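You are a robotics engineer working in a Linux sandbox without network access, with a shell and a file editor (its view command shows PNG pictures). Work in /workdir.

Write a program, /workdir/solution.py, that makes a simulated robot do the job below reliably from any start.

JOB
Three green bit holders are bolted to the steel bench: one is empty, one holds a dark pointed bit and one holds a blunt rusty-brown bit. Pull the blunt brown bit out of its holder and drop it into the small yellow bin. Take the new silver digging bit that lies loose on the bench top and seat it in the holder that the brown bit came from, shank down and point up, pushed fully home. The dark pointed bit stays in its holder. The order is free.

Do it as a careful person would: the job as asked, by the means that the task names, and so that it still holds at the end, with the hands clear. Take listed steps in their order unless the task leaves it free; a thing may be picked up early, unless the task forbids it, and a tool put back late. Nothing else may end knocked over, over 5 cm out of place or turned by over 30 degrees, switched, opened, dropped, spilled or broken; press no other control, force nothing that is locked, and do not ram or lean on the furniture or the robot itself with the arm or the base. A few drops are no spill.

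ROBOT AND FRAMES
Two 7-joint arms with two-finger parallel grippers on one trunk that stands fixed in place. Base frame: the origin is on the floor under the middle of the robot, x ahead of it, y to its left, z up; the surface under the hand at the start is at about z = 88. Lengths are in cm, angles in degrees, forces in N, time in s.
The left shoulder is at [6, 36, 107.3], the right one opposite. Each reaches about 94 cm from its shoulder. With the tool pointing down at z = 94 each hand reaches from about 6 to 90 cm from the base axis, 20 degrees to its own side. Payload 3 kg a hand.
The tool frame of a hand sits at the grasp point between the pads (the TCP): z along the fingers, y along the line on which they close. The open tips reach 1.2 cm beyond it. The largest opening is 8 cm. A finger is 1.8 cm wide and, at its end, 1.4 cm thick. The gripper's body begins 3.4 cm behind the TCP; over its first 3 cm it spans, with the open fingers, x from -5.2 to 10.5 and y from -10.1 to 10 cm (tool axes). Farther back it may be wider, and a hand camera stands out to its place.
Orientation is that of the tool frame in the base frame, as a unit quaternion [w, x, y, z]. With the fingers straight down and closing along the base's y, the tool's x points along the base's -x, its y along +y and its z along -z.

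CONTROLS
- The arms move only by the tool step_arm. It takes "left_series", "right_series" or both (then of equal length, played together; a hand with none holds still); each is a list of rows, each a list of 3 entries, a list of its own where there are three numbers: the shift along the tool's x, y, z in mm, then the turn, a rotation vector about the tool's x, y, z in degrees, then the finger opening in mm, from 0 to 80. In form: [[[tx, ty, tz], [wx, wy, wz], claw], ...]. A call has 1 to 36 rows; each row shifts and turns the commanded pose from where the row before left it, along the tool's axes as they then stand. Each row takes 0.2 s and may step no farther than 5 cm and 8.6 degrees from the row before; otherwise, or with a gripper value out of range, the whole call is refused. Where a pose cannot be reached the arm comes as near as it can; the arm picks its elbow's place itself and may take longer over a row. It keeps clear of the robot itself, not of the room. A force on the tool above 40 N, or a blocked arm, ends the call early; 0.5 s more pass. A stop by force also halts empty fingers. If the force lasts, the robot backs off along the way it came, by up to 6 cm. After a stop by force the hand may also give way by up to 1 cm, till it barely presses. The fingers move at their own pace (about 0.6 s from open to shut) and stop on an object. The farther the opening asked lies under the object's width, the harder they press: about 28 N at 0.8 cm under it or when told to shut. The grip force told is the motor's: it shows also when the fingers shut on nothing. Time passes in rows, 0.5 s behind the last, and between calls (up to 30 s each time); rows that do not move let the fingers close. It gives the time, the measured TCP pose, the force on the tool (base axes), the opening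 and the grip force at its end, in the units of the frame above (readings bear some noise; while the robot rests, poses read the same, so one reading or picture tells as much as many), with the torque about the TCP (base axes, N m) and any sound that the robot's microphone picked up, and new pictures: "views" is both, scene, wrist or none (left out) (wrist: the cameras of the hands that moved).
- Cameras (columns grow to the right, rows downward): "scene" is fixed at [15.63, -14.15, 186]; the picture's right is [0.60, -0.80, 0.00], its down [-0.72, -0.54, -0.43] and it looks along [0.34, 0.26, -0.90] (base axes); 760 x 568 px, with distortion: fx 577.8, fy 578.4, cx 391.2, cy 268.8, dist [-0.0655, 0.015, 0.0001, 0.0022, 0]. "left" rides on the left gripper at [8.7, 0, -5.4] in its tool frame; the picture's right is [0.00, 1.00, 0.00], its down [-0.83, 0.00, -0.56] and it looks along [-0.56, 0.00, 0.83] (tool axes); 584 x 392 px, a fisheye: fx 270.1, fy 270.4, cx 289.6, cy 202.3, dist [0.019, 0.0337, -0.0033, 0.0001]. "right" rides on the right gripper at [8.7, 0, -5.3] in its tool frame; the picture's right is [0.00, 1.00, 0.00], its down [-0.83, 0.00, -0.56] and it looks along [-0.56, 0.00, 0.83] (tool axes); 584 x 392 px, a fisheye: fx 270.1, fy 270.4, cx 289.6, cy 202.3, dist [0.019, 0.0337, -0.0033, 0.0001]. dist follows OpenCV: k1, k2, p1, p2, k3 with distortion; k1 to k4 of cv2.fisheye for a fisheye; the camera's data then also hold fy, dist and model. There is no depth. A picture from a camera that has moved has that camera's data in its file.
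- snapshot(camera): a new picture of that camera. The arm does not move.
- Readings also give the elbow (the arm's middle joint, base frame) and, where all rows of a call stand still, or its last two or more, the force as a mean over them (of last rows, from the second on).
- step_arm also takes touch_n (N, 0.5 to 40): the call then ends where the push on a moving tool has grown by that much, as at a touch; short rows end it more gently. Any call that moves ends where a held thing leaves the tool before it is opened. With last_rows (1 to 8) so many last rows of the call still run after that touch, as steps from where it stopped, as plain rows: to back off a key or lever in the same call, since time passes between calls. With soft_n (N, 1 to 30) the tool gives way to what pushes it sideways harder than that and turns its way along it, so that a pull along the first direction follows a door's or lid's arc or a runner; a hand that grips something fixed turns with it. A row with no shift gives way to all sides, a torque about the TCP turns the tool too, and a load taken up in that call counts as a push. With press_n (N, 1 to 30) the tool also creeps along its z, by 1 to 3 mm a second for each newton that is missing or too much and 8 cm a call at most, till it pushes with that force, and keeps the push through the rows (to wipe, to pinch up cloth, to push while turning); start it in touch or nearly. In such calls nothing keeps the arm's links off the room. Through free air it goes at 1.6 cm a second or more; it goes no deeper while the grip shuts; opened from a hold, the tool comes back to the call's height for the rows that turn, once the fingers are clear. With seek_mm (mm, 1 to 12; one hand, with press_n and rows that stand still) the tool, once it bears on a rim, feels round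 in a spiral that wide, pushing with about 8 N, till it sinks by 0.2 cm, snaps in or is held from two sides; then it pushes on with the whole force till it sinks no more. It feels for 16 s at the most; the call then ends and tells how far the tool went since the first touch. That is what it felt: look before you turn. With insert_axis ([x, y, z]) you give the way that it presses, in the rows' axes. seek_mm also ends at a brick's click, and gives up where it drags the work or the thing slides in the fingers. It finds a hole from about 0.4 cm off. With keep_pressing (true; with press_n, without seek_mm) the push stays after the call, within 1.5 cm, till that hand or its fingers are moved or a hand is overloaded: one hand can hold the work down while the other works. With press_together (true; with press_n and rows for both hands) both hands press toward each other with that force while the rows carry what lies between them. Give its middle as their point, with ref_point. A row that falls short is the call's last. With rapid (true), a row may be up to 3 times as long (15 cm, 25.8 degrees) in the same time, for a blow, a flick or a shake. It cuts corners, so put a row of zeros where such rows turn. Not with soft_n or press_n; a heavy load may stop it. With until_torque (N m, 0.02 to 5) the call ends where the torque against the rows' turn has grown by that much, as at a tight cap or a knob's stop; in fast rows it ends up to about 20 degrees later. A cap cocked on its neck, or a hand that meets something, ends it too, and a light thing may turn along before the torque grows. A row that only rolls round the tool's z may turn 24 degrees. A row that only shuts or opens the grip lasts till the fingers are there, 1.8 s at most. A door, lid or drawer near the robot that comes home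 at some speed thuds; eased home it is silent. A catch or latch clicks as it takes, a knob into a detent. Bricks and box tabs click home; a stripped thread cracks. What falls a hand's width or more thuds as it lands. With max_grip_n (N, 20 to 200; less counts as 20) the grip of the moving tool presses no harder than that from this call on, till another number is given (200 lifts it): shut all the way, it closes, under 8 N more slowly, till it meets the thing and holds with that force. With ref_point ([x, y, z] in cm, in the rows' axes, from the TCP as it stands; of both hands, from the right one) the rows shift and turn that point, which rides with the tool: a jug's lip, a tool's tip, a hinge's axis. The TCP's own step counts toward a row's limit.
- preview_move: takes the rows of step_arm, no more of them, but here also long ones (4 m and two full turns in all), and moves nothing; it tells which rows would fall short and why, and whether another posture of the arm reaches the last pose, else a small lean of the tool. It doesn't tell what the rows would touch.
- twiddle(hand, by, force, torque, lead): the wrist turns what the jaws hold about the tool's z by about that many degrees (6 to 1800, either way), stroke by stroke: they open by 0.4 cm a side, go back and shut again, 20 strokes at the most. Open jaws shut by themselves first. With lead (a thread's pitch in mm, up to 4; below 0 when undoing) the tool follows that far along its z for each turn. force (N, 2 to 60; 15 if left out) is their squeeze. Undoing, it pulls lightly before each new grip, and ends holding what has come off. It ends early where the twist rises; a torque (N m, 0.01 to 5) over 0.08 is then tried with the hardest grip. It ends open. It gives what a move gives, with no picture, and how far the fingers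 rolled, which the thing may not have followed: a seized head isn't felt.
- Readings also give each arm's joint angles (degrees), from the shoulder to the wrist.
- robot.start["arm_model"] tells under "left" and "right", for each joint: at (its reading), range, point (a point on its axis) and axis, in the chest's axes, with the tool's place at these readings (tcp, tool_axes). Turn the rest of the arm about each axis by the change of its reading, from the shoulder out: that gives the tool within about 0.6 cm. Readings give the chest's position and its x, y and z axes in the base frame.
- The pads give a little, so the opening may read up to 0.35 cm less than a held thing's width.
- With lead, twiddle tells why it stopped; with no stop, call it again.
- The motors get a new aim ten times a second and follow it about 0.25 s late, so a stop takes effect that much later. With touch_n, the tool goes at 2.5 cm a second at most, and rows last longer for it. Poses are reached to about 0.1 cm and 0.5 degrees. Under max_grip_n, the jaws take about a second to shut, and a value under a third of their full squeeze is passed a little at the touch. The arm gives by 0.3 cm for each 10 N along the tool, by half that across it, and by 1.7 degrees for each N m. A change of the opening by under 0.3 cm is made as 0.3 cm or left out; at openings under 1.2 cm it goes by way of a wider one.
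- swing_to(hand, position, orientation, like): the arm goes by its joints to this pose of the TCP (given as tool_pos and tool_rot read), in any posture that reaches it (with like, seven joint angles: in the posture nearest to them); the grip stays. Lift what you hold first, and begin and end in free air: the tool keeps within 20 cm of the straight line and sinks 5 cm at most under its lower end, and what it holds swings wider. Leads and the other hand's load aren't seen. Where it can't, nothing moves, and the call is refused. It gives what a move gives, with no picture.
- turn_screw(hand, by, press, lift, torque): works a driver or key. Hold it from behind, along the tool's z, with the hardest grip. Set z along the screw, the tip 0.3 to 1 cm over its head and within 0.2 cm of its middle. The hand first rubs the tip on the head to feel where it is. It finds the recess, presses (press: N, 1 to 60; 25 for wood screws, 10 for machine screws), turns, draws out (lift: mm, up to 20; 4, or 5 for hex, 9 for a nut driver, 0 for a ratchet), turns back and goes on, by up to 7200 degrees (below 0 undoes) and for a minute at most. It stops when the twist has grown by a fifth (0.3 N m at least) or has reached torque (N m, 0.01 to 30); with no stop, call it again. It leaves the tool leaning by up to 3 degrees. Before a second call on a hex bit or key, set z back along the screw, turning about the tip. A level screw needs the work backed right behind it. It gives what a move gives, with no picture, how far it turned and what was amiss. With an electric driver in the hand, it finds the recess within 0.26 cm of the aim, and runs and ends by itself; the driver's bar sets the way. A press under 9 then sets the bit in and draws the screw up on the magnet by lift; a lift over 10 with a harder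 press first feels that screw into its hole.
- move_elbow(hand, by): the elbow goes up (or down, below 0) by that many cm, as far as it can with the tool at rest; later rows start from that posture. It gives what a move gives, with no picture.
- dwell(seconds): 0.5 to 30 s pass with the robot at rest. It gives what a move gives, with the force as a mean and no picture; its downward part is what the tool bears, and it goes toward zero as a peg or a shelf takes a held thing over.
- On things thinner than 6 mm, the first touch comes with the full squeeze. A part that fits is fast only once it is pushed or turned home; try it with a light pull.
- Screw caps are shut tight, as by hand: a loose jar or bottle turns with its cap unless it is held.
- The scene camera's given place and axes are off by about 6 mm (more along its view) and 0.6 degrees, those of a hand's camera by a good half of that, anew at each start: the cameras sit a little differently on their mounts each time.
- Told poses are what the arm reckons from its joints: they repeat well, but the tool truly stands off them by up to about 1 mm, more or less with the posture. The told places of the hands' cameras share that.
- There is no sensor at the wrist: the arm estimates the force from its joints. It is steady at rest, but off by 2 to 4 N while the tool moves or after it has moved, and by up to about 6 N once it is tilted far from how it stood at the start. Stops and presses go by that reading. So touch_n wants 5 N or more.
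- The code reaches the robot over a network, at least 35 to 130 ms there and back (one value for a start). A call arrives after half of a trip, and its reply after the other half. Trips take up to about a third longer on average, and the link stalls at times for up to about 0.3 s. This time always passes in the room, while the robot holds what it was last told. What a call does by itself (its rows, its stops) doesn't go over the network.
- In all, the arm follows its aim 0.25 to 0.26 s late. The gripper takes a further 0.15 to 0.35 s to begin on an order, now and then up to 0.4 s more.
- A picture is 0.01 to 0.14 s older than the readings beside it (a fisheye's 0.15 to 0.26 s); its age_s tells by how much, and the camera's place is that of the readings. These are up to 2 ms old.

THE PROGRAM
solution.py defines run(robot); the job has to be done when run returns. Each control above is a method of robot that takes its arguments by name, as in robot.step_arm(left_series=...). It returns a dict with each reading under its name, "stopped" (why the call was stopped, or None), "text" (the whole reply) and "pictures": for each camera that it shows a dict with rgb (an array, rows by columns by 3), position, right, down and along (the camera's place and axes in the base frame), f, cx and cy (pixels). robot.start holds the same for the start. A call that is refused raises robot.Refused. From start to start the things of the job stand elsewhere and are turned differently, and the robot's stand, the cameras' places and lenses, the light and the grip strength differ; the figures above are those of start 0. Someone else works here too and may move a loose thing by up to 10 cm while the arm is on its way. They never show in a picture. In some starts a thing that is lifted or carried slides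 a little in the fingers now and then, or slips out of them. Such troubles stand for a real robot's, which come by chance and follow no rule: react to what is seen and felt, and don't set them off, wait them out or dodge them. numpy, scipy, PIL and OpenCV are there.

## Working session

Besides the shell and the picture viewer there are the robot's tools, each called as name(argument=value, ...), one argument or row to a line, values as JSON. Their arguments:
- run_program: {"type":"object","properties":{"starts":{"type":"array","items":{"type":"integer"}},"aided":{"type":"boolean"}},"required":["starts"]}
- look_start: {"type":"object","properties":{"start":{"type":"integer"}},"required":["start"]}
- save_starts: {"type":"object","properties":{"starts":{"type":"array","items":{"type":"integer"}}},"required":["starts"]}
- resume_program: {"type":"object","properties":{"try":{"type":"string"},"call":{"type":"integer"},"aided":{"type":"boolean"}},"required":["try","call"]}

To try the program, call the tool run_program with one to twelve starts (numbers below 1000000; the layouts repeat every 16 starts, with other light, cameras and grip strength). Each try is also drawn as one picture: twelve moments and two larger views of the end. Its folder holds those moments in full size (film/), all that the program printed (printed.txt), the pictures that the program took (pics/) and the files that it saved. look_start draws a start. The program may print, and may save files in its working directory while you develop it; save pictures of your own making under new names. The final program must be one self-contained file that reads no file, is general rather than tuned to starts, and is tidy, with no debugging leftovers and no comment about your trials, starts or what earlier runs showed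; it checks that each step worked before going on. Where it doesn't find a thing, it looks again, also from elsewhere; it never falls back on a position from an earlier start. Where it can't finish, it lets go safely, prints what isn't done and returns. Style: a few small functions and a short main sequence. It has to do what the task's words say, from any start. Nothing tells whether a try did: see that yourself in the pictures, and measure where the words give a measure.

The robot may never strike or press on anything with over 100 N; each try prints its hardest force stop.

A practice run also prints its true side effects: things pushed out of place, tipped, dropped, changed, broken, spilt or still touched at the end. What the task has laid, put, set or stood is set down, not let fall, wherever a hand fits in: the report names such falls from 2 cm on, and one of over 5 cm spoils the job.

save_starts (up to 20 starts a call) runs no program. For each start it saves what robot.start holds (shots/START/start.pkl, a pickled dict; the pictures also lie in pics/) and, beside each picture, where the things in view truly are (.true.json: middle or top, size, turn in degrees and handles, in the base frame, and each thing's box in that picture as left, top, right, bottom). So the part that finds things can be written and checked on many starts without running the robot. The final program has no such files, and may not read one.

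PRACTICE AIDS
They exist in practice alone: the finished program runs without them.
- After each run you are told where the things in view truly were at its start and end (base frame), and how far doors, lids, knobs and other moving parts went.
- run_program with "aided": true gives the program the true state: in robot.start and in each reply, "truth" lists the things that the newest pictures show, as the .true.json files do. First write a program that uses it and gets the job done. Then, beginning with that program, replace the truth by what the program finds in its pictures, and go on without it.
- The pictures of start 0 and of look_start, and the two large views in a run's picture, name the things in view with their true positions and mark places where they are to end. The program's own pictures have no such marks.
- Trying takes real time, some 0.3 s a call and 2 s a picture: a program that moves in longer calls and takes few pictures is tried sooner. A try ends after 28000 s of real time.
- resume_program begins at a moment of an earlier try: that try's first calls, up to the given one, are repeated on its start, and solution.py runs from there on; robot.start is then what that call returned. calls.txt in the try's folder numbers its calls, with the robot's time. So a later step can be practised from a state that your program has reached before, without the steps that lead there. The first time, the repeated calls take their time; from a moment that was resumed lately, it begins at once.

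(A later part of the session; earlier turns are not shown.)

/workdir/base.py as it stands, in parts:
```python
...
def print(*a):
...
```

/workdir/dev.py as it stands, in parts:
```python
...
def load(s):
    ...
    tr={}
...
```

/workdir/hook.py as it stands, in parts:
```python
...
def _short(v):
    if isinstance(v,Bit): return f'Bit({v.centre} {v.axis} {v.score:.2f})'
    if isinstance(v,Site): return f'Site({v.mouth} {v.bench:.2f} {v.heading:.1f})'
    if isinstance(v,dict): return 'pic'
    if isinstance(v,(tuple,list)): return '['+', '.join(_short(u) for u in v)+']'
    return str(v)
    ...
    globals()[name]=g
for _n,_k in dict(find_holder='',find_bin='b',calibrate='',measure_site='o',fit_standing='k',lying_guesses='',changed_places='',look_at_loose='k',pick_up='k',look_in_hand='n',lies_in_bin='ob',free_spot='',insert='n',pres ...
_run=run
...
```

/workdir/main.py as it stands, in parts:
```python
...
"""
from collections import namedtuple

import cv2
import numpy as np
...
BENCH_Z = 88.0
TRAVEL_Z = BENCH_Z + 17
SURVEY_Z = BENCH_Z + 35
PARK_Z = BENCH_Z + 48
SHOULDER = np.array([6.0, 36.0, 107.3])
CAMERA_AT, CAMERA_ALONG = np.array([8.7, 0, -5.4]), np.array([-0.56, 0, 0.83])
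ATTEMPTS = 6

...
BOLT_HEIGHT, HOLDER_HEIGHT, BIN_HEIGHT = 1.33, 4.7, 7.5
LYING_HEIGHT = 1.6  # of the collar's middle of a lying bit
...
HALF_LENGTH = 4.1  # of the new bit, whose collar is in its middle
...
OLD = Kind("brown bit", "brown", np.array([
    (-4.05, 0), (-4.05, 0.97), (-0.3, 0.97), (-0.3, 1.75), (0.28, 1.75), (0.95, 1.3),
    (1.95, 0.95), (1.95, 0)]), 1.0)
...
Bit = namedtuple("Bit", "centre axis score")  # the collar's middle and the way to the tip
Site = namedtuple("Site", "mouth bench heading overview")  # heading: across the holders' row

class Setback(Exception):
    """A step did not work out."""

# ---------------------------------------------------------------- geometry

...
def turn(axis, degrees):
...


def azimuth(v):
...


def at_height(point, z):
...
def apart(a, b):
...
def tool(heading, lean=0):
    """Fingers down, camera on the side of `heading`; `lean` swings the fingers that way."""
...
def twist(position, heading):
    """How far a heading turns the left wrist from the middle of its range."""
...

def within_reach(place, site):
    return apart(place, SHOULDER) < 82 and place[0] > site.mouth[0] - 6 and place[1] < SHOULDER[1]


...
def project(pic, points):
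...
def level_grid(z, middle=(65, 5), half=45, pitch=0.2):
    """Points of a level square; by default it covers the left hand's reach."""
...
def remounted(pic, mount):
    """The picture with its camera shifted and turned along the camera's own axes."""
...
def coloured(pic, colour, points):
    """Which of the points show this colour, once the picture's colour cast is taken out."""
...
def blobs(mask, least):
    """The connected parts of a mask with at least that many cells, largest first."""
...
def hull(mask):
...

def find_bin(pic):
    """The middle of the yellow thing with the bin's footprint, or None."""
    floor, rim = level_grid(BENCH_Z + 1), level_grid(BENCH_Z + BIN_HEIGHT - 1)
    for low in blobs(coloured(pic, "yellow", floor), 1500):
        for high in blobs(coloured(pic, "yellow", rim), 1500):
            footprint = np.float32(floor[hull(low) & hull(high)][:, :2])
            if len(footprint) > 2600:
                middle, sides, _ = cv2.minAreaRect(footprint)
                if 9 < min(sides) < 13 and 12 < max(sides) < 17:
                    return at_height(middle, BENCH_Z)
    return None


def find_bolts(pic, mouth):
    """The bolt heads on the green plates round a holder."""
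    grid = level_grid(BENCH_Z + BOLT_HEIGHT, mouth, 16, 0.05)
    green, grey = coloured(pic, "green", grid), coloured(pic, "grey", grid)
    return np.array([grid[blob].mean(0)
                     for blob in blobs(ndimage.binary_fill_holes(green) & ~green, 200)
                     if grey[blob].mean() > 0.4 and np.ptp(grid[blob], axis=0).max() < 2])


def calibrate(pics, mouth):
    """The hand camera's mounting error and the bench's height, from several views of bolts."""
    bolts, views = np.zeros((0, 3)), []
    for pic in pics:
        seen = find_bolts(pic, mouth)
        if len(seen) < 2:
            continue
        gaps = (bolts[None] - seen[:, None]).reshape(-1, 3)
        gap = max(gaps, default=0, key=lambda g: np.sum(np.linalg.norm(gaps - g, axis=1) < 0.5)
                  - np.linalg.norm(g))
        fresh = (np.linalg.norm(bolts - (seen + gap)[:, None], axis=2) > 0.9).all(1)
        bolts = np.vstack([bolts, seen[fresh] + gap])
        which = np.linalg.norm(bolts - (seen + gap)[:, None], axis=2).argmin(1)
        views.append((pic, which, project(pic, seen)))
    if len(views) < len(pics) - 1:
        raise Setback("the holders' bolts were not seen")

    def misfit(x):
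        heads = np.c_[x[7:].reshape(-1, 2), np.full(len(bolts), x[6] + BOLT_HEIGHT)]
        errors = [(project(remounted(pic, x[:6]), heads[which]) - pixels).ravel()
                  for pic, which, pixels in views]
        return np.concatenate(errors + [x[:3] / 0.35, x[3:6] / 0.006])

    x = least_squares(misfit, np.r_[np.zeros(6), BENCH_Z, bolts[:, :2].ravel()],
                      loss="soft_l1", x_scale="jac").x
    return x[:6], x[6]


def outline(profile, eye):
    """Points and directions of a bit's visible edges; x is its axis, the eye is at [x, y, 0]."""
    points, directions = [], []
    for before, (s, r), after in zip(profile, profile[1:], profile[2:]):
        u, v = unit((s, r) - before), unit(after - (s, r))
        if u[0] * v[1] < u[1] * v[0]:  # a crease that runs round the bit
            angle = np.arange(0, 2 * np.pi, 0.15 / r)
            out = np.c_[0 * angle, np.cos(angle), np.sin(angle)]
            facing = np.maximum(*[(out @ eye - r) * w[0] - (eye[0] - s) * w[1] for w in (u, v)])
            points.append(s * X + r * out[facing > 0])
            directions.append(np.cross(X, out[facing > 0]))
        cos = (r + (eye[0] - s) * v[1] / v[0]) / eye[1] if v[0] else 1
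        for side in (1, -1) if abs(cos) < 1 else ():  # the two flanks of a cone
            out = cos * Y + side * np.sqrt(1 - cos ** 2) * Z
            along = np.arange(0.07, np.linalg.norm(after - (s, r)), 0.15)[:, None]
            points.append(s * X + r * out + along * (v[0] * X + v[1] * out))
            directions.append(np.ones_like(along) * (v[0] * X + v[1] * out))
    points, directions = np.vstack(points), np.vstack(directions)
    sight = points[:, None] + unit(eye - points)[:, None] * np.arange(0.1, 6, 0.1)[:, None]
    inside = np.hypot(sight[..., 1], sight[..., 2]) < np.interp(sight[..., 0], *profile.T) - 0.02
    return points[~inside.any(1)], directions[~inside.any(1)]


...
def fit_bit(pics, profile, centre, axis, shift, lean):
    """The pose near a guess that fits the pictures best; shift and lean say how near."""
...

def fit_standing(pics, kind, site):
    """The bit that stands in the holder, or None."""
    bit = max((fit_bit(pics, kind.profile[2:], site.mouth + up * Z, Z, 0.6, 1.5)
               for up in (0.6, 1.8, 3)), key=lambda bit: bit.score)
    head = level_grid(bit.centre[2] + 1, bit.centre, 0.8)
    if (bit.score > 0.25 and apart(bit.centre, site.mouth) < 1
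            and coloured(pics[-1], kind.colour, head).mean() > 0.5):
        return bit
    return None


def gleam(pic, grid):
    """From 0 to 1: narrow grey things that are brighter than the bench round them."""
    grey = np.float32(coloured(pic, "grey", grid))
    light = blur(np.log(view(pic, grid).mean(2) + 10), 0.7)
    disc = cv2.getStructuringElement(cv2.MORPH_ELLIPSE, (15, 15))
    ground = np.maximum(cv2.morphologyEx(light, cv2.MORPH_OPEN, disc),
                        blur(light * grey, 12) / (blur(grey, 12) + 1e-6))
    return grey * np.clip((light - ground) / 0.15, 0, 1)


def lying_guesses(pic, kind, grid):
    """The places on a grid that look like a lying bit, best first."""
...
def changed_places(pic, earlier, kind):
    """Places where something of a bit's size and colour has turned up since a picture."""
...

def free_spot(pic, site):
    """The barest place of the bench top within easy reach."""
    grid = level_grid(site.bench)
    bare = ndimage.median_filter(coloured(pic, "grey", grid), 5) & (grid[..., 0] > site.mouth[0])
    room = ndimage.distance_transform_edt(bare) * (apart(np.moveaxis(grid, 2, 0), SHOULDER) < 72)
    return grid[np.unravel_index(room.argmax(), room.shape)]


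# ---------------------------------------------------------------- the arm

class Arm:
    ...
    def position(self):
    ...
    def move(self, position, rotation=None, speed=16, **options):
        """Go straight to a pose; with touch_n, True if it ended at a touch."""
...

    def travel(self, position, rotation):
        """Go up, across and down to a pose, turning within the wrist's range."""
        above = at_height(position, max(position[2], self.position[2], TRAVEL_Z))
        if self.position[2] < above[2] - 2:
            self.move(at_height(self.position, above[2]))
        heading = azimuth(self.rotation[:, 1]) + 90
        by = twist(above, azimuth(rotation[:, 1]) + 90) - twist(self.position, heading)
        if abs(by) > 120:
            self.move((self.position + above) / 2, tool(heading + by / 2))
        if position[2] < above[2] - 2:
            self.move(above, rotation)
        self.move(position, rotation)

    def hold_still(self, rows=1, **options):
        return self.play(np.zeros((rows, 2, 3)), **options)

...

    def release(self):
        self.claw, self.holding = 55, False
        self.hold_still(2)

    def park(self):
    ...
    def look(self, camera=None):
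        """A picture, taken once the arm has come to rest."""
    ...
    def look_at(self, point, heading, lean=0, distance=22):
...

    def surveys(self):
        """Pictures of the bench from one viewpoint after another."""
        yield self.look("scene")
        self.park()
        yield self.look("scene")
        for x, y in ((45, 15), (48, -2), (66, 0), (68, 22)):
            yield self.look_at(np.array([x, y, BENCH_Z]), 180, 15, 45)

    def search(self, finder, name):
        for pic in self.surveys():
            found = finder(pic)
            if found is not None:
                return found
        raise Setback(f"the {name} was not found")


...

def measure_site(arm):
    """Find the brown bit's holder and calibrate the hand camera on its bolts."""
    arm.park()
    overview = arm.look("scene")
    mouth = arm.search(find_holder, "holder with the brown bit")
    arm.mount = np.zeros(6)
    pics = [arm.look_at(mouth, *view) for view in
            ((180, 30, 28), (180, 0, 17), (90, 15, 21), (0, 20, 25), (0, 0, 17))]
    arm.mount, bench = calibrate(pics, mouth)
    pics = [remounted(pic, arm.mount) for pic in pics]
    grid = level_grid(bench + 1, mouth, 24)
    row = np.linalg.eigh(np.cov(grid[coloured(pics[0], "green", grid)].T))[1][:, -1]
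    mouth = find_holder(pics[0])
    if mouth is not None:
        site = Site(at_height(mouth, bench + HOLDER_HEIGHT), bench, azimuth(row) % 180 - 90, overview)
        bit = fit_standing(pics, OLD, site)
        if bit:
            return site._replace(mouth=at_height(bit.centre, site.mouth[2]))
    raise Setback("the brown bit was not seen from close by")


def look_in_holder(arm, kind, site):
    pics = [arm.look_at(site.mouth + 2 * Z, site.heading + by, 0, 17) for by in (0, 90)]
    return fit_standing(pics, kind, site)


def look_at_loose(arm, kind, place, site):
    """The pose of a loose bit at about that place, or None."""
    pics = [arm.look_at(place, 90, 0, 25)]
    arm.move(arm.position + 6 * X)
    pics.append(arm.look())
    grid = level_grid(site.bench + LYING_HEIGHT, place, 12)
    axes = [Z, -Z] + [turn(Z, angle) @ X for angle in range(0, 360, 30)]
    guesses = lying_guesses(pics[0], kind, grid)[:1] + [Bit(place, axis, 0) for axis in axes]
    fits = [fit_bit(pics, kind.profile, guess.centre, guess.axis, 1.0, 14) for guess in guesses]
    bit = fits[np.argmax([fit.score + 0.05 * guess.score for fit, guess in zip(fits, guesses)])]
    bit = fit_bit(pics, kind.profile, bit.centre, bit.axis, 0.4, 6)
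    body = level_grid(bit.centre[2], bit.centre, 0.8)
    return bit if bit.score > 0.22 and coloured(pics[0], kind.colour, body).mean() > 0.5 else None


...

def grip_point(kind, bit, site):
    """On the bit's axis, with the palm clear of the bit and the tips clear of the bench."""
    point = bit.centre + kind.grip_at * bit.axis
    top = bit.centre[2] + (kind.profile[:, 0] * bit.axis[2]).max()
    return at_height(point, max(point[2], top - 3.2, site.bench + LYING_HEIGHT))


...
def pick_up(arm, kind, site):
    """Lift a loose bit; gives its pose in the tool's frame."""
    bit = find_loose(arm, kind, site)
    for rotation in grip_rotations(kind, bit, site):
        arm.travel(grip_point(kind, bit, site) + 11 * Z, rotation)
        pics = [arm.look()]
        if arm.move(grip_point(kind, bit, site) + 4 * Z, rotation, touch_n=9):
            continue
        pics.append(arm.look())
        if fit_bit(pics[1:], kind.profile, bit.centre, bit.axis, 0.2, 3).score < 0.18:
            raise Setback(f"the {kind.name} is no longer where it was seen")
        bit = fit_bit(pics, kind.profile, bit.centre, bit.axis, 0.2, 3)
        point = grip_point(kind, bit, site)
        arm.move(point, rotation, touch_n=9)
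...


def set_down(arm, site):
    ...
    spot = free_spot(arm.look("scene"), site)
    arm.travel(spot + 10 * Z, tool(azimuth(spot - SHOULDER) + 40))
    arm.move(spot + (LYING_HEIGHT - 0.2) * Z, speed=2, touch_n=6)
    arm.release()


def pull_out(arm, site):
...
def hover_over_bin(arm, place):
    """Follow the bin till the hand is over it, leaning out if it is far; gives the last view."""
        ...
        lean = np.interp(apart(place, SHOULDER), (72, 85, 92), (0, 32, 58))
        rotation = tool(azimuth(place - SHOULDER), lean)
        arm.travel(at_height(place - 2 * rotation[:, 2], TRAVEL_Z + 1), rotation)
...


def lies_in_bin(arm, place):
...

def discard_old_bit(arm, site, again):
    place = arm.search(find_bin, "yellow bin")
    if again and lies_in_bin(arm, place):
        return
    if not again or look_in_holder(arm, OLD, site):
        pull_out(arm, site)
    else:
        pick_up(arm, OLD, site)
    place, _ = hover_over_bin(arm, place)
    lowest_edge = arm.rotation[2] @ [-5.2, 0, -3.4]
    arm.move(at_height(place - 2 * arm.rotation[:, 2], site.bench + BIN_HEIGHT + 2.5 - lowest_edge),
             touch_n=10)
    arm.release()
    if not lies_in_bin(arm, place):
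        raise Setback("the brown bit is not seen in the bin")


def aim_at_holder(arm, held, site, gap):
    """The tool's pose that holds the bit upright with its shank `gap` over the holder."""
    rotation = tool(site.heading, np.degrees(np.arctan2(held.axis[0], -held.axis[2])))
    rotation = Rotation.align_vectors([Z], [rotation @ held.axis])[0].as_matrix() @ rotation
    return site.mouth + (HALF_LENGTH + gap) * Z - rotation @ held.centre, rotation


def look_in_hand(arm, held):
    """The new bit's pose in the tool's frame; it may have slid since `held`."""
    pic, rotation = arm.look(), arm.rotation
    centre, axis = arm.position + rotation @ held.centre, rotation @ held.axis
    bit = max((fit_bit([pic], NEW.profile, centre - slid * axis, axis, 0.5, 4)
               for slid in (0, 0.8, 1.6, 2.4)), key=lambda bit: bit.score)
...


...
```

View /workdir/v/a.png

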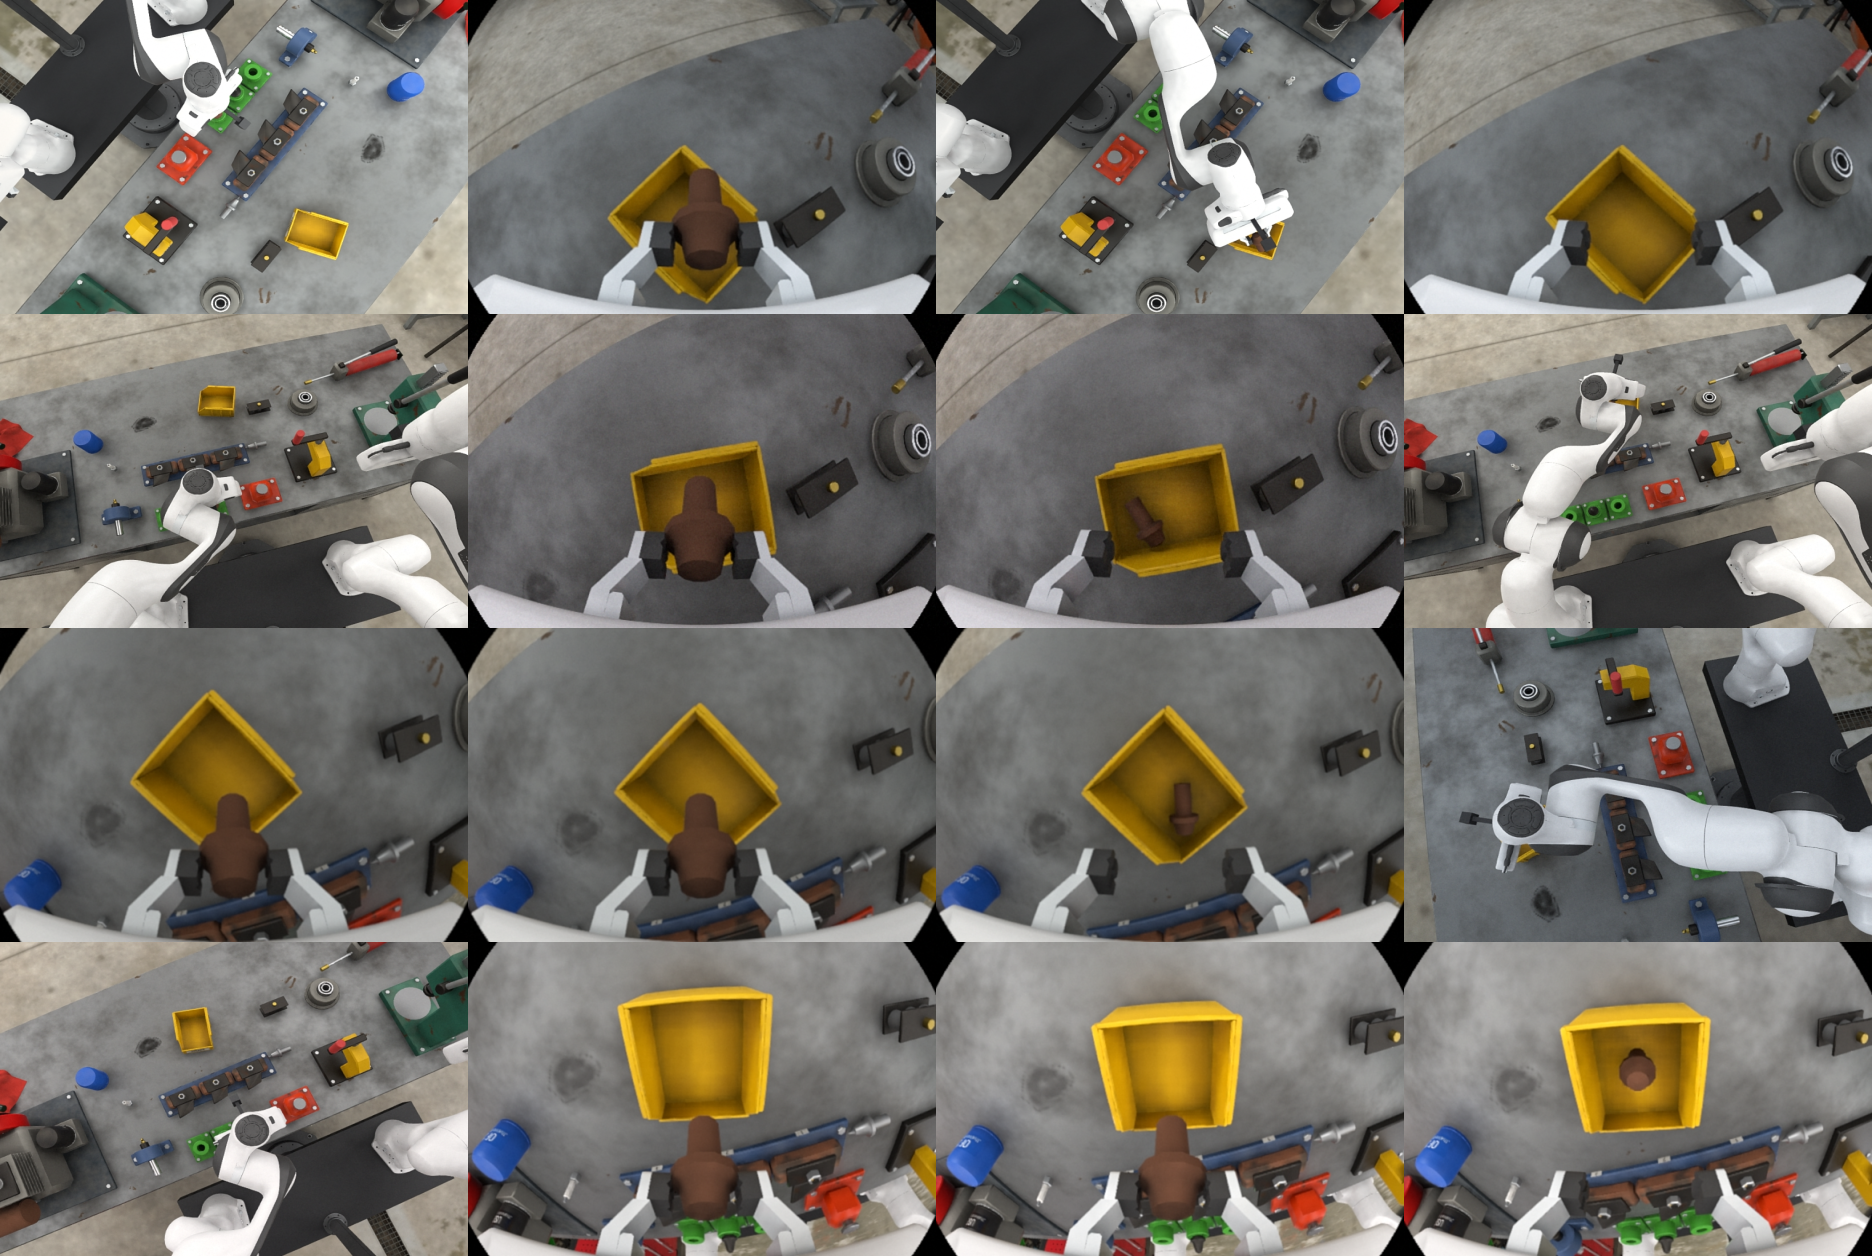

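```bash
cd /workdir && grep -n -A12 "look_at_loose Bit" runs/008_start14/log.txt | head -44| cut -c1-200 | sed 's/F \[[^]]*\]//'; python3 -c "
from dev import *
for s in range(16):
    _,t=load(s); print(s,[t[k]['centre'][:2] if k in t else None for k in ('first bit holder','new digging bit','swarf bin')])"
```

```text
78:112.5 look_at_loose Bit([61.2  15.82 92.85] [-0.46 -0.55 -0.7 ] 0.41) ([63.7, 49.8, 91.2], 144.0, 0)
79-119.0   step l 10 {} [64.37, 18.56, 105.3]  w 5.5 q [21, 11, -5, 107, 1, 62, 0] 
80-121.6   step l 9 {} [60.71, 15.23, 103.42]  w 5.5 q [28, 8, -7, 113, 1, 58, 70] 
81-122.7   pic 19 left
82-126.3   step l 3 {'touch_n': 9} [60.75, 15.34, 96.56]  w 5.5 q [27, 14, -7, 117, 2, 49, 70] 
83-127.4   pic 20 left
84-127.4 pick_up SETBACK the brown bit is no longer where it was seen
85-128.8   step l 2 {} [60.75, 15.33, 96.56]  w 5.5 q [27, 13, -7, 117, 2, 49, 70] 
86-130.0   pic 21 scene
87-130.0 find_bin [86.79 -6.47 88.  ] ([87.2, -5.8, 91.7], -71.0, 0)
88-131.5   step l 3 {} [60.68, 15.33, 105.99]  w 5.5 q [27, 7, -6, 111, 1, 62, 70] 
89-135.4   step l 16 {} [73.03, 4.87, 105.97]  w 5.5 q [21, 38, 6, 66, -4, 77, -49] 
90-139.7   step l 18 {} [85.38, -5.79, 105.96]  w 5.5 q [12, 54, 23, 62, -45, 13, -153] 
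--
113:166.6 look_at_loose Bit([60.01 12.04 88.73] [-0.49 -0.56 -0.67] 0.39) ([63.7, 49.8, 91.2], 144.0, 0)
114-173.0   step l 10 {} [63.74, 16.68, 105.29]  w 5.5 q [-8, 13, 29, 106, -7, 63, 9] 
115-175.2   step l 8 {} [59.53, 11.47, 105.3]  w 5.5 q [0, 8, 26, 111, -4, 61, 76] 
116-176.3   step l 2 {} [59.43, 11.47, 101.0]  w 5.5 q [1, 11, 25, 114, -6, 56, 77] 
117-177.4   pic 29 left
118-180.6   step l 3 {'touch_n': 9} [59.56, 11.5, 95.88]  w 5.5 q [-1, 16, 26, 117, -10, 49, 80] stopped in row 3 (left hand): the force on the tool changed by as much as was asked; 
119-181.9   step l 3 {} [59.61, 11.49, 105.04]  w 5.5 q [-1, 9, 27, 111, -5, 61, 76] 
120-184.9   step l 12 {} [59.57, 11.47, 105.05]  w 5.5 q [-6, 10, 32, 111, -6, 61, -13] 
121-187.9   step l 12 {} [59.58, 11.51, 105.01]  w 5.5 q [-16, 11, 43, 112, -8, 61, -101] 
122-189.0   step l 2 {} [59.47, 11.47, 100.91]  w 5.5 q [-15, 14, 42, 114, -11, 56, -100] 
123-190.1   pic 30 left
124-193.3   step l 3 {'touch_n': 9} [59.5, 11.48, 95.86]  w 5.5 q [-13, 18, 39, 117, -15, 50, -96] stopped in row 3 (left hand): the force on the tool changed by as much as was asked
125-194.8   step l 3 {} [59.56, 11.5, 104.98]  w 5.5 q [-15, 10, 42, 112, -8, 61, -101] 
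--
169:260.2 look_at_loose Bit([60.04 12.19 88.95] [-0.55 -0.54 -0.64] 0.38) ([63.7, 49.8, 91.2], 144.0, 0)
170-266.7   step l 10 {} [63.78, 16.79, 105.32]  w 5.5 q [-19, 14, 40, 107, -10, 62, 9] 
171-269.0   step l 8 {} [59.5, 11.74, 105.34]  w 5.5 q [-10, 9, 36, 111, -6, 61, 73] 
172-270.1   step l 2 {} [59.48, 11.57, 100.89]  w 5.5 q [-12, 13, 39, 114, -10, 56, 76] 
173-271.2   pic 42 left
174-274.5   step l 3 {'touch_n': 9} [59.45, 11.64, 95.87]  w 5.5 q [-10, 18, 36, 117, -14, 50, 78] stopped in row 3 (left hand): the force on the tool changed by as much as was asked
175-275.8   step l 3 {} [59.46, 11.68, 105.03]  w 5.5 q [-12, 10, 38, 112, -7, 61, 74] 
176-278.8   step l 12 {} [59.53, 11.67, 104.99]  w 5.5 q [-20, 11, 48, 112, -10, 61, -15] 
177-281.9   step l 12 {} [59.52, 11.66, 105.01]  w 5.5 q [-31, 14, 59, 111, -14, 62, -101] 
178-282.9   step l 2 {} [59.41, 11.66, 100.92]  w 5.5 q [-28, 18, 56, 114, -17, 57, -99] 
179-284.0   pic 43 left
180-287.2   step l 3 {'touch_n': 9} [59.42, 11.63, 95.87]  w 5.5 q [-25, 23, 52, 116, -23, 52, -96] stopped in row 3 (left hand): the force on the tool changed by as much as was aske
181-288.4   step l 3 {} [59.46, 11.68, 104.99]  w 5.5 q [-30, 14, 58, 111, -13, 62, -102] 
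--
233:372.4 look_at_loose Bit([60.05 12.05 88.79] [-0.47 -0.57 -0.68] 0.40) ([63.7, 49.8, 91.2], 144.0, 0)
234-378.9   step l 10 {} [63.77, 16.71, 105.29]  w 5.5 q [-96, -38, 100, 104, 39, 73, -20] 
0 [[33.0, 7.0], [54.0, -13.9], [64.7, 21.2]]
1 [[33.0, 2.0], [54.0, -18.9], [79.6, 3.0]]
2 [[33.0, 12.0], [54.0, -8.9], [73.1, 26.0]]
3 [[38.0, 7.0], [59.0, -13.9], [81.8, -4.4]]
4 [[33.0, 7.0], [54.0, -13.9], [68.0, -2.1]]
5 [[33.0, 12.0], [54.0, -8.9], [79.0, 4.7]]
6 [[38.0, 7.0], [59.0, -13.9], [81.7, 20.1]]
7 [[38.0, 7.0], [59.0, -13.9], [83.5, 15.9]]
8 [[33.0, 7.0], [54.0, -13.9], [76.9, 4.3]]
9 [[33.0, 7.0], [54.0, -13.9], [69.2, 11.6]]
10 [[33.0, 2.0], [54.0, -18.9], [76.5, 3.7]]
11 [[33.0, 12.0], [54.0, -8.9], [69.6, 18.0]]
12 [[38.0, 7.0], [59.0, -13.9], [80.2, 5.8]]
13 [[38.0, 7.0], [59.0, -13.9], [69.5, 6.8]]
14 [[43.0, 7.0], [64.0, -13.9], [87.2, -5.8]]
15 [[33.0, 12.0], [54.0, -8.9], [73.1, 13.8]]
```

```bash
cd /workdir && cat > ed.py <<'E'
class Ed:
    def __init__(s,f='main.py'): s.f=f; s.s=open(f).read()
    def rep(s,a,b,n=1):
        assert s.s.count(a)==n or (n==0 and a in s.s),(s.s.count(a),a)
        s.s=s.s.replace(a,b)
    def between(s,a,b,t):
        i=s.s.index(a); j=s.s.index(b,i+1) if b else len(s.s); s.s=s.s[:i]+t+s.s[j:]
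    def save(s): open(s.f,'w').write(s.s)
E
python3 - <<'E'
from ed import Ed
e=Ed()
e.rep('"mouth bench heading overview"','"mouth heading overview"')
e.rep('SHOULDER = np.array([6.0, 36.0, 107.3])\n','SHOULDER = np.array([6.0, 36.0, 107.3])\nHAND_LENGTH = 20.7  # from the wrist joint to the TCP\n')
e.between('def within_reach','# ------','''def outward(place):
    return azimuth(place - SHOULDER)


def within_reach(places, site):
    x, y = places[..., 0], places[..., 1]
    return (apart((x, y), SHOULDER) < 82) & (x > site.mouth[0] - 6) & (y < SHOULDER[1])


def way_up(point, top):
    """Waypoints from a point up to a height; high up, the arm does not reach as far out."""
    way = [at_height(point, TRAVEL_Z)] if point[2] < TRAVEL_Z - 2 else []
    if top > max(point[2], TRAVEL_Z) + 8:
        near = SHOULDER + (point - SHOULDER) * min(1, 64 / apart(point, SHOULDER))
        way.append(at_height(near, top))
    return way


''')
e.between('def find_bin','def find_bolts','''def find_bin(pic):
    """The middle of the yellow thing with the bin's footprint, or None."""
    def outlines(grid):  # fingers in front of the bin may split it
        yellow = ndimage.binary_opening(coloured(pic, "yellow", grid), iterations=2)
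        yellow &= np.any(blobs(yellow, 150), axis=0)
        groups = blobs(ndimage.binary_dilation(yellow, iterations=12), 2600)
        return [hull(yellow & group) for group in groups]

    floor, rim = level_grid(BENCH_Z + 1), level_grid(BENCH_Z + BIN_HEIGHT - 1)
    for low, high in product(outlines(floor), outlines(rim)):
        if np.sum(low & high) > 2600:
            middle, sides, _ = cv2.minAreaRect(np.float32(floor[low & high][:, :2]))
            if 9 < min(sides) < 13 and 11.5 < max(sides) < 17:
                return at_height(middle, BENCH_Z)
    return None


''')
e.rep('from collections import namedtuple\n','from collections import namedtuple\nfrom itertools import combinations, product\n')
e.rep('''"""The hand camera's mounting error and the bench's height, from several views of bolts."""''','''"""The hand camera's mounting error and the holders' heading, from views of their bolts."""''')
e.between('    def misfit(x)','def outline(','''    def misfit(x):
        heads = np.c_[x[6:].reshape(-1, 2), bolts[:, 2]]
        errors = [(project(remounted(pic, x[:6]), heads[which]) - pixels).ravel()
                  for pic, which, pixels in views]
        return np.concatenate(errors + [x[:3] / 0.35, x[3:6] / 0.006])

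    x = least_squares(misfit, np.r_[np.zeros(6), bolts[:, :2].ravel()],
                      loss="soft_l1", x_scale="jac").x
    sides = [azimuth(a - b) for a, b in combinations(x[6:].reshape(-1, 2), 2) if apart(a, b) < 7.2]
    return x[:6], np.median((np.array(sides or [0]) + 45) % 90 - 45)


''')
e.between('def free_spot','# ------','''def free_spot(pic, site):
    """The barest place of the bench top within easy reach."""
    grid = level_grid(BENCH_Z)
    bare = coloured(pic, "grey", grid) & coloured(site.overview, "grey", grid)
    room = ndimage.distance_transform_edt(ndimage.median_filter(bare, 5) & within_reach(grid, site))
    return grid[np.unravel_index(room.argmax(), room.shape)]


''')
e.between('    def travel(self','    def hold_still','''    def travel(self, position, rotation):
        """Go up, across and down to a pose, turning within the wrist's range."""
        top = min(max(position[2], self.position[2]), SURVEY_Z)
        for point in way_up(self.position, top):
            self.move(point)
        way = way_up(position, top)[::-1] + [position]
        heading = azimuth(self.rotation[:, 1]) + 90
        by = twist(way[0], azimuth(rotation[:, 1]) + 90) - twist(self.position, heading)
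        if abs(by) > 120:
            self.move((self.position + way[0]) / 2, tool(heading + by / 2))
        for point in way:
            self.move(point, rotation)

''')
e.between('    def surveys','    def search','''    def look_down(self, place):
        """A picture from straight above, with the hand over everything on the bench."""
        return self.look_at(at_height(place, BENCH_Z), outward(place), 34, 44)

    def surveys(self):
        """Pictures of the bench from one viewpoint after another."""
        self.park()
        yield self.look("scene")
        for place in ((42, 15), (45, -5), (68, -2), (68, 22)):
            yield self.look_down(at_height(place, BENCH_Z))

''')
e.between('def measure_site','def look_in_holder','''def measure_site(arm):
    """Find the brown bit's holder and calibrate the hand camera on its bolts."""
    arm.park()
    arm.mount, overview = np.zeros(6), arm.look("scene")
    mouth = arm.search(find_holder, "holder with the brown bit", overview)
    pics = [arm.look_at(mouth, *view) for view in
            ((180, 30, 28), (180, 0, 17), (90, 15, 21), (0, 20, 25), (0, 0, 17))]
    arm.mount, heading = calibrate(pics, mouth)
    pics = [remounted(pic, arm.mount) for pic in pics]
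    site = Site(arm.search(find_holder, "holder with the brown bit", *pics), heading, overview)
    bit = fit_standing(pics, OLD, site)
    if not bit:
        raise Setback("the brown bit was not seen from close by")
    return site._replace(mouth=at_height(bit.centre, site.mouth[2]))


''')
e.rep('''    def search(self, finder, name):
        for pic in self.surveys():''','''    def search(self, finder, name, *pics):
        for pic in chain(pics, self.surveys()):''')
e.rep('import combinations','import chain, combinations')
e.between('def look_at_loose','def grip_point','''def look_at_loose(arm, kind, guess, from_above):
    """The pose of a loose bit near a guess, or None."""
    pics = [from_above, arm.look_at(guess.centre, 90, 0, 25)]
    arm.move(arm.position + 13 * X * np.sign(48 - guess.centre[0]))
    pics.append(arm.look())
    axes = [guess.axis, Z, -Z] + [turn(Z, angle) @ X for angle in range(0, 360, 30)]
    fits = [fit_bit(pics, kind.profile, guess.centre, axis, 1.0, 14) for axis in axes]
    bit = max(fits, key=lambda fit: fit.score + 0.015 * fit.axis @ guess.axis)
    bit = fit_bit(pics, kind.profile, bit.centre, bit.axis, 0.4, 6)
    return bit if bit.score > 0.22 and filled(pics, kind, bit) > 0.85 else None


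def find_loose(arm, kind, site):
    """Look for a loose bit all over the bench; confirm it from high up, then from close by."""
    level, tried = BENCH_Z + LYING_HEIGHT, [site.mouth]
    for pic in arm.surveys():
        guesses = lying_guesses(pic, kind, level_grid(level))
        fresh = [] if pic["model"] == "fisheye" else changed_places(pic, site.overview, kind)
        guesses += [Bit(place, Z, 0.78) for place in fresh]
        for place, axis, _ in sorted(guesses, key=lambda guess: -guess.score):
            if not within_reach(place, site) or min(apart(place, old) for old in tried) < 3:
                continue
            tried.append(place)
            from_above = arm.look_down(place)
            seen = lying_guesses(from_above, kind, level_grid(level, place, 8))
            seen += [Bit(other, Z, 0) for other in fresh if apart(place, other) < 3]
            bit = seen and look_at_loose(arm, kind, seen[0], from_above)
            if bit:
                return bit
    raise Setback(f"the {kind.name} was not found")


''')
e.between('def fit_standing','def gleam','''def filled(pics, kind, bit, start=-3.5):
    """How much of a bit, from `start` on along its axis, shows its kind's colour."""
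    core = bit.centre + np.arange(start, kind.profile[-1, 0] - 1, 0.3)[:, None, None] * bit.axis
    return np.mean([coloured(pic, kind.colour, core + 0.5 * np.array([X, Y, -X, -Y]))
                    for pic in pics])


def fit_standing(pics, kind, site):
    """The bit that stands in the holder, or None."""
    bit = max((fit_bit(pics, kind.profile[2:], site.mouth + up * Z, Z, 0.6, 1.5)
               for up in (0.6, 1.8, 3)), key=lambda bit: bit.score)
    if bit.score > 0.25 and apart(bit.centre, site.mouth) < 1 and filled(pics, kind, bit, 0) > 0.7:
        return bit
    return None


''')
e.rep('site.bench','BENCH_Z',0)
e.rep('grip_point(kind, bit, site)','grip_point(kind, bit)',0)
e.rep('tool(azimuth(spot - SHOULDER) + 40)','tool(outward(spot) + 90)')
e.rep('tool(azimuth(place - SHOULDER), lean)','tool(outward(place), lean)')
e.between('def discard_old_bit','def look_in_hand','''def discard_old_bit(arm, site, again):
    place = arm.search(find_bin, "yellow bin", site.overview)
    if not arm.holding:
        if not again or look_in_holder(arm, OLD, site):
            pull_out(arm, site)
        elif lies_in_bin(arm, place):
            return
        else:
            pick_up(arm, OLD, site)
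    place, _ = hover_over_bin(arm, place)
    lowest_edge = arm.rotation[2] @ [-5.2, 0, -3.4]
    arm.move(at_height(place - 2 * arm.rotation[:, 2], BENCH_Z + BIN_HEIGHT + 2 - lowest_edge),
             touch_n=10)
    arm.release(45)
    if not lies_in_bin(arm, place):
        raise Setback("the brown bit is not seen in the bin")


def aim_at_holder(held, site, gap):
    """The tool's pose that holds the bit upright with its shank `gap` over the holder."""
    heading = site.heading
    while apart(site.mouth - HAND_LENGTH * turn(Z, heading) @ X, SHOULDER) < 28 and heading < 90:
        heading += 1  # the elbow folds no farther
    rotation = tool(heading, np.degrees(np.arctan2(held.axis[0], -held.axis[2])))
    rotation = Rotation.align_vectors([Z], [rotation @ held.axis])[0].as_matrix() @ rotation
    return site.mouth + (HALF_LENGTH + gap) * Z - rotation @ held.centre, rotation


''')
e.rep('aim_at_holder(arm, held','aim_at_holder(held',0)
e.rep('''    def release(self):
        self.claw, self.holding = 55, False''','''    def release(self, opening=55):
        self.claw, self.holding = opening, False''')
e.rep('''    bit = find_loose(arm, kind, site)
''','''    arm.release()
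    bit = find_loose(arm, kind, site)
''')
e.save()
h=Ed('hook.py'); h.rep(' {v.bench:.2f}',''); h.rep("lying_guesses=''","filled='',lying_guesses=''"); h.save()
E
cat main.py hook.py > solution.py; python3 -c "
from dev import *
from main import *
import dev
np.set_printoptions(precision=1,suppress=True,linewidth=220,legacy='1.25')
for D in sorted(glob.glob('runs/00[5-8]*')):
    P=dev.pics(D); t=[p['truth']['swarf bin']['centre'] for p in P if 'swarf bin' in p['truth']][0]
    print(D[-3:],[None if (b:=find_bin(P[i])) is None else (b-t)[:2] for i in (0,7,8,9)])
"
```

```text
rt1 [array([-0.4,  0.5]), array([-0.4,  0.5]), array([-1.3,  0.5]), None]
t14 [array([-0.4, -0.7]), array([-0.4, -0.7]), None, None]
rt2 [array([0.5, 0.3]), array([0.5, 0.3]), array([ 0. , -0.7]), array([-0.1, -0.6])]
rt3 [array([ 0.2, -0.3]), array([ 0.2, -0.3]), array([ 0.1, -1.5]), array([-0. , -1.2])]
t10 [array([0.4, 0. ]), array([0.4, 0. ]), array([0.6, 1.3]), array([0.4, 1.4])]
t11 [array([-1.2,  1.8]), array([-1.2,  1.8]), array([-1.2, -0. ]), array([-1.3,  0.2])]
rt4 [array([-0.2, -0.8]), array([-0.2, -0.8]), array([-0.1, -1.2]), array([-0., -1.])]
rt5 [array([1.7, 1.7]), array([1.6, 1.7]), array([ 1.3, -0.6]), array([ 0.9, -0.1])]
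rt6 [array([-0.1, -0.3]), array([-0.1, -0.3]), array([-1.5,  0.8]), array([-1.5,  0.8])]
rt7 [array([ 2.1, -0.5]), array([ 2.1, -0.5]), array([0.2, 0.1]), array([-0. ,  0.2])]
rt8 [array([ 0.3, -1.3]), array([ 0.3, -1.3]), array([-0.1, -1.5]), array([-0.3, -1.2])]
rt9 [array([-1.2,  0.1]), array([-1.1, -0. ]), array([-0.6, -1. ]), array([-0.7, -0.9])]
rt0 [array([0. , 0.4]), array([0. , 0.4]), array([-0.5, -0.4]), array([-0.5, -0.5])]
t12 [array([-0.7, -0.6]), array([-0.7, -0.6]), array([0.7, 0.4]), array([0.8, 0.4])]
t14 [array([-0.4, -0.7]), array([-0.4, -0.7]), array([ 0.5, -0.2]), None]
t15 [array([-0.5,  0.2]), array([-0.5,  0.2]), array([ 0.7, -0.2]), array([ 0.9, -0.2])]
rt3 [array([ 0.2, -0.3]), array([ 0.2, -0.3]), array([ 0.9, -0.8]), array([-0.7, -0.4])]
```

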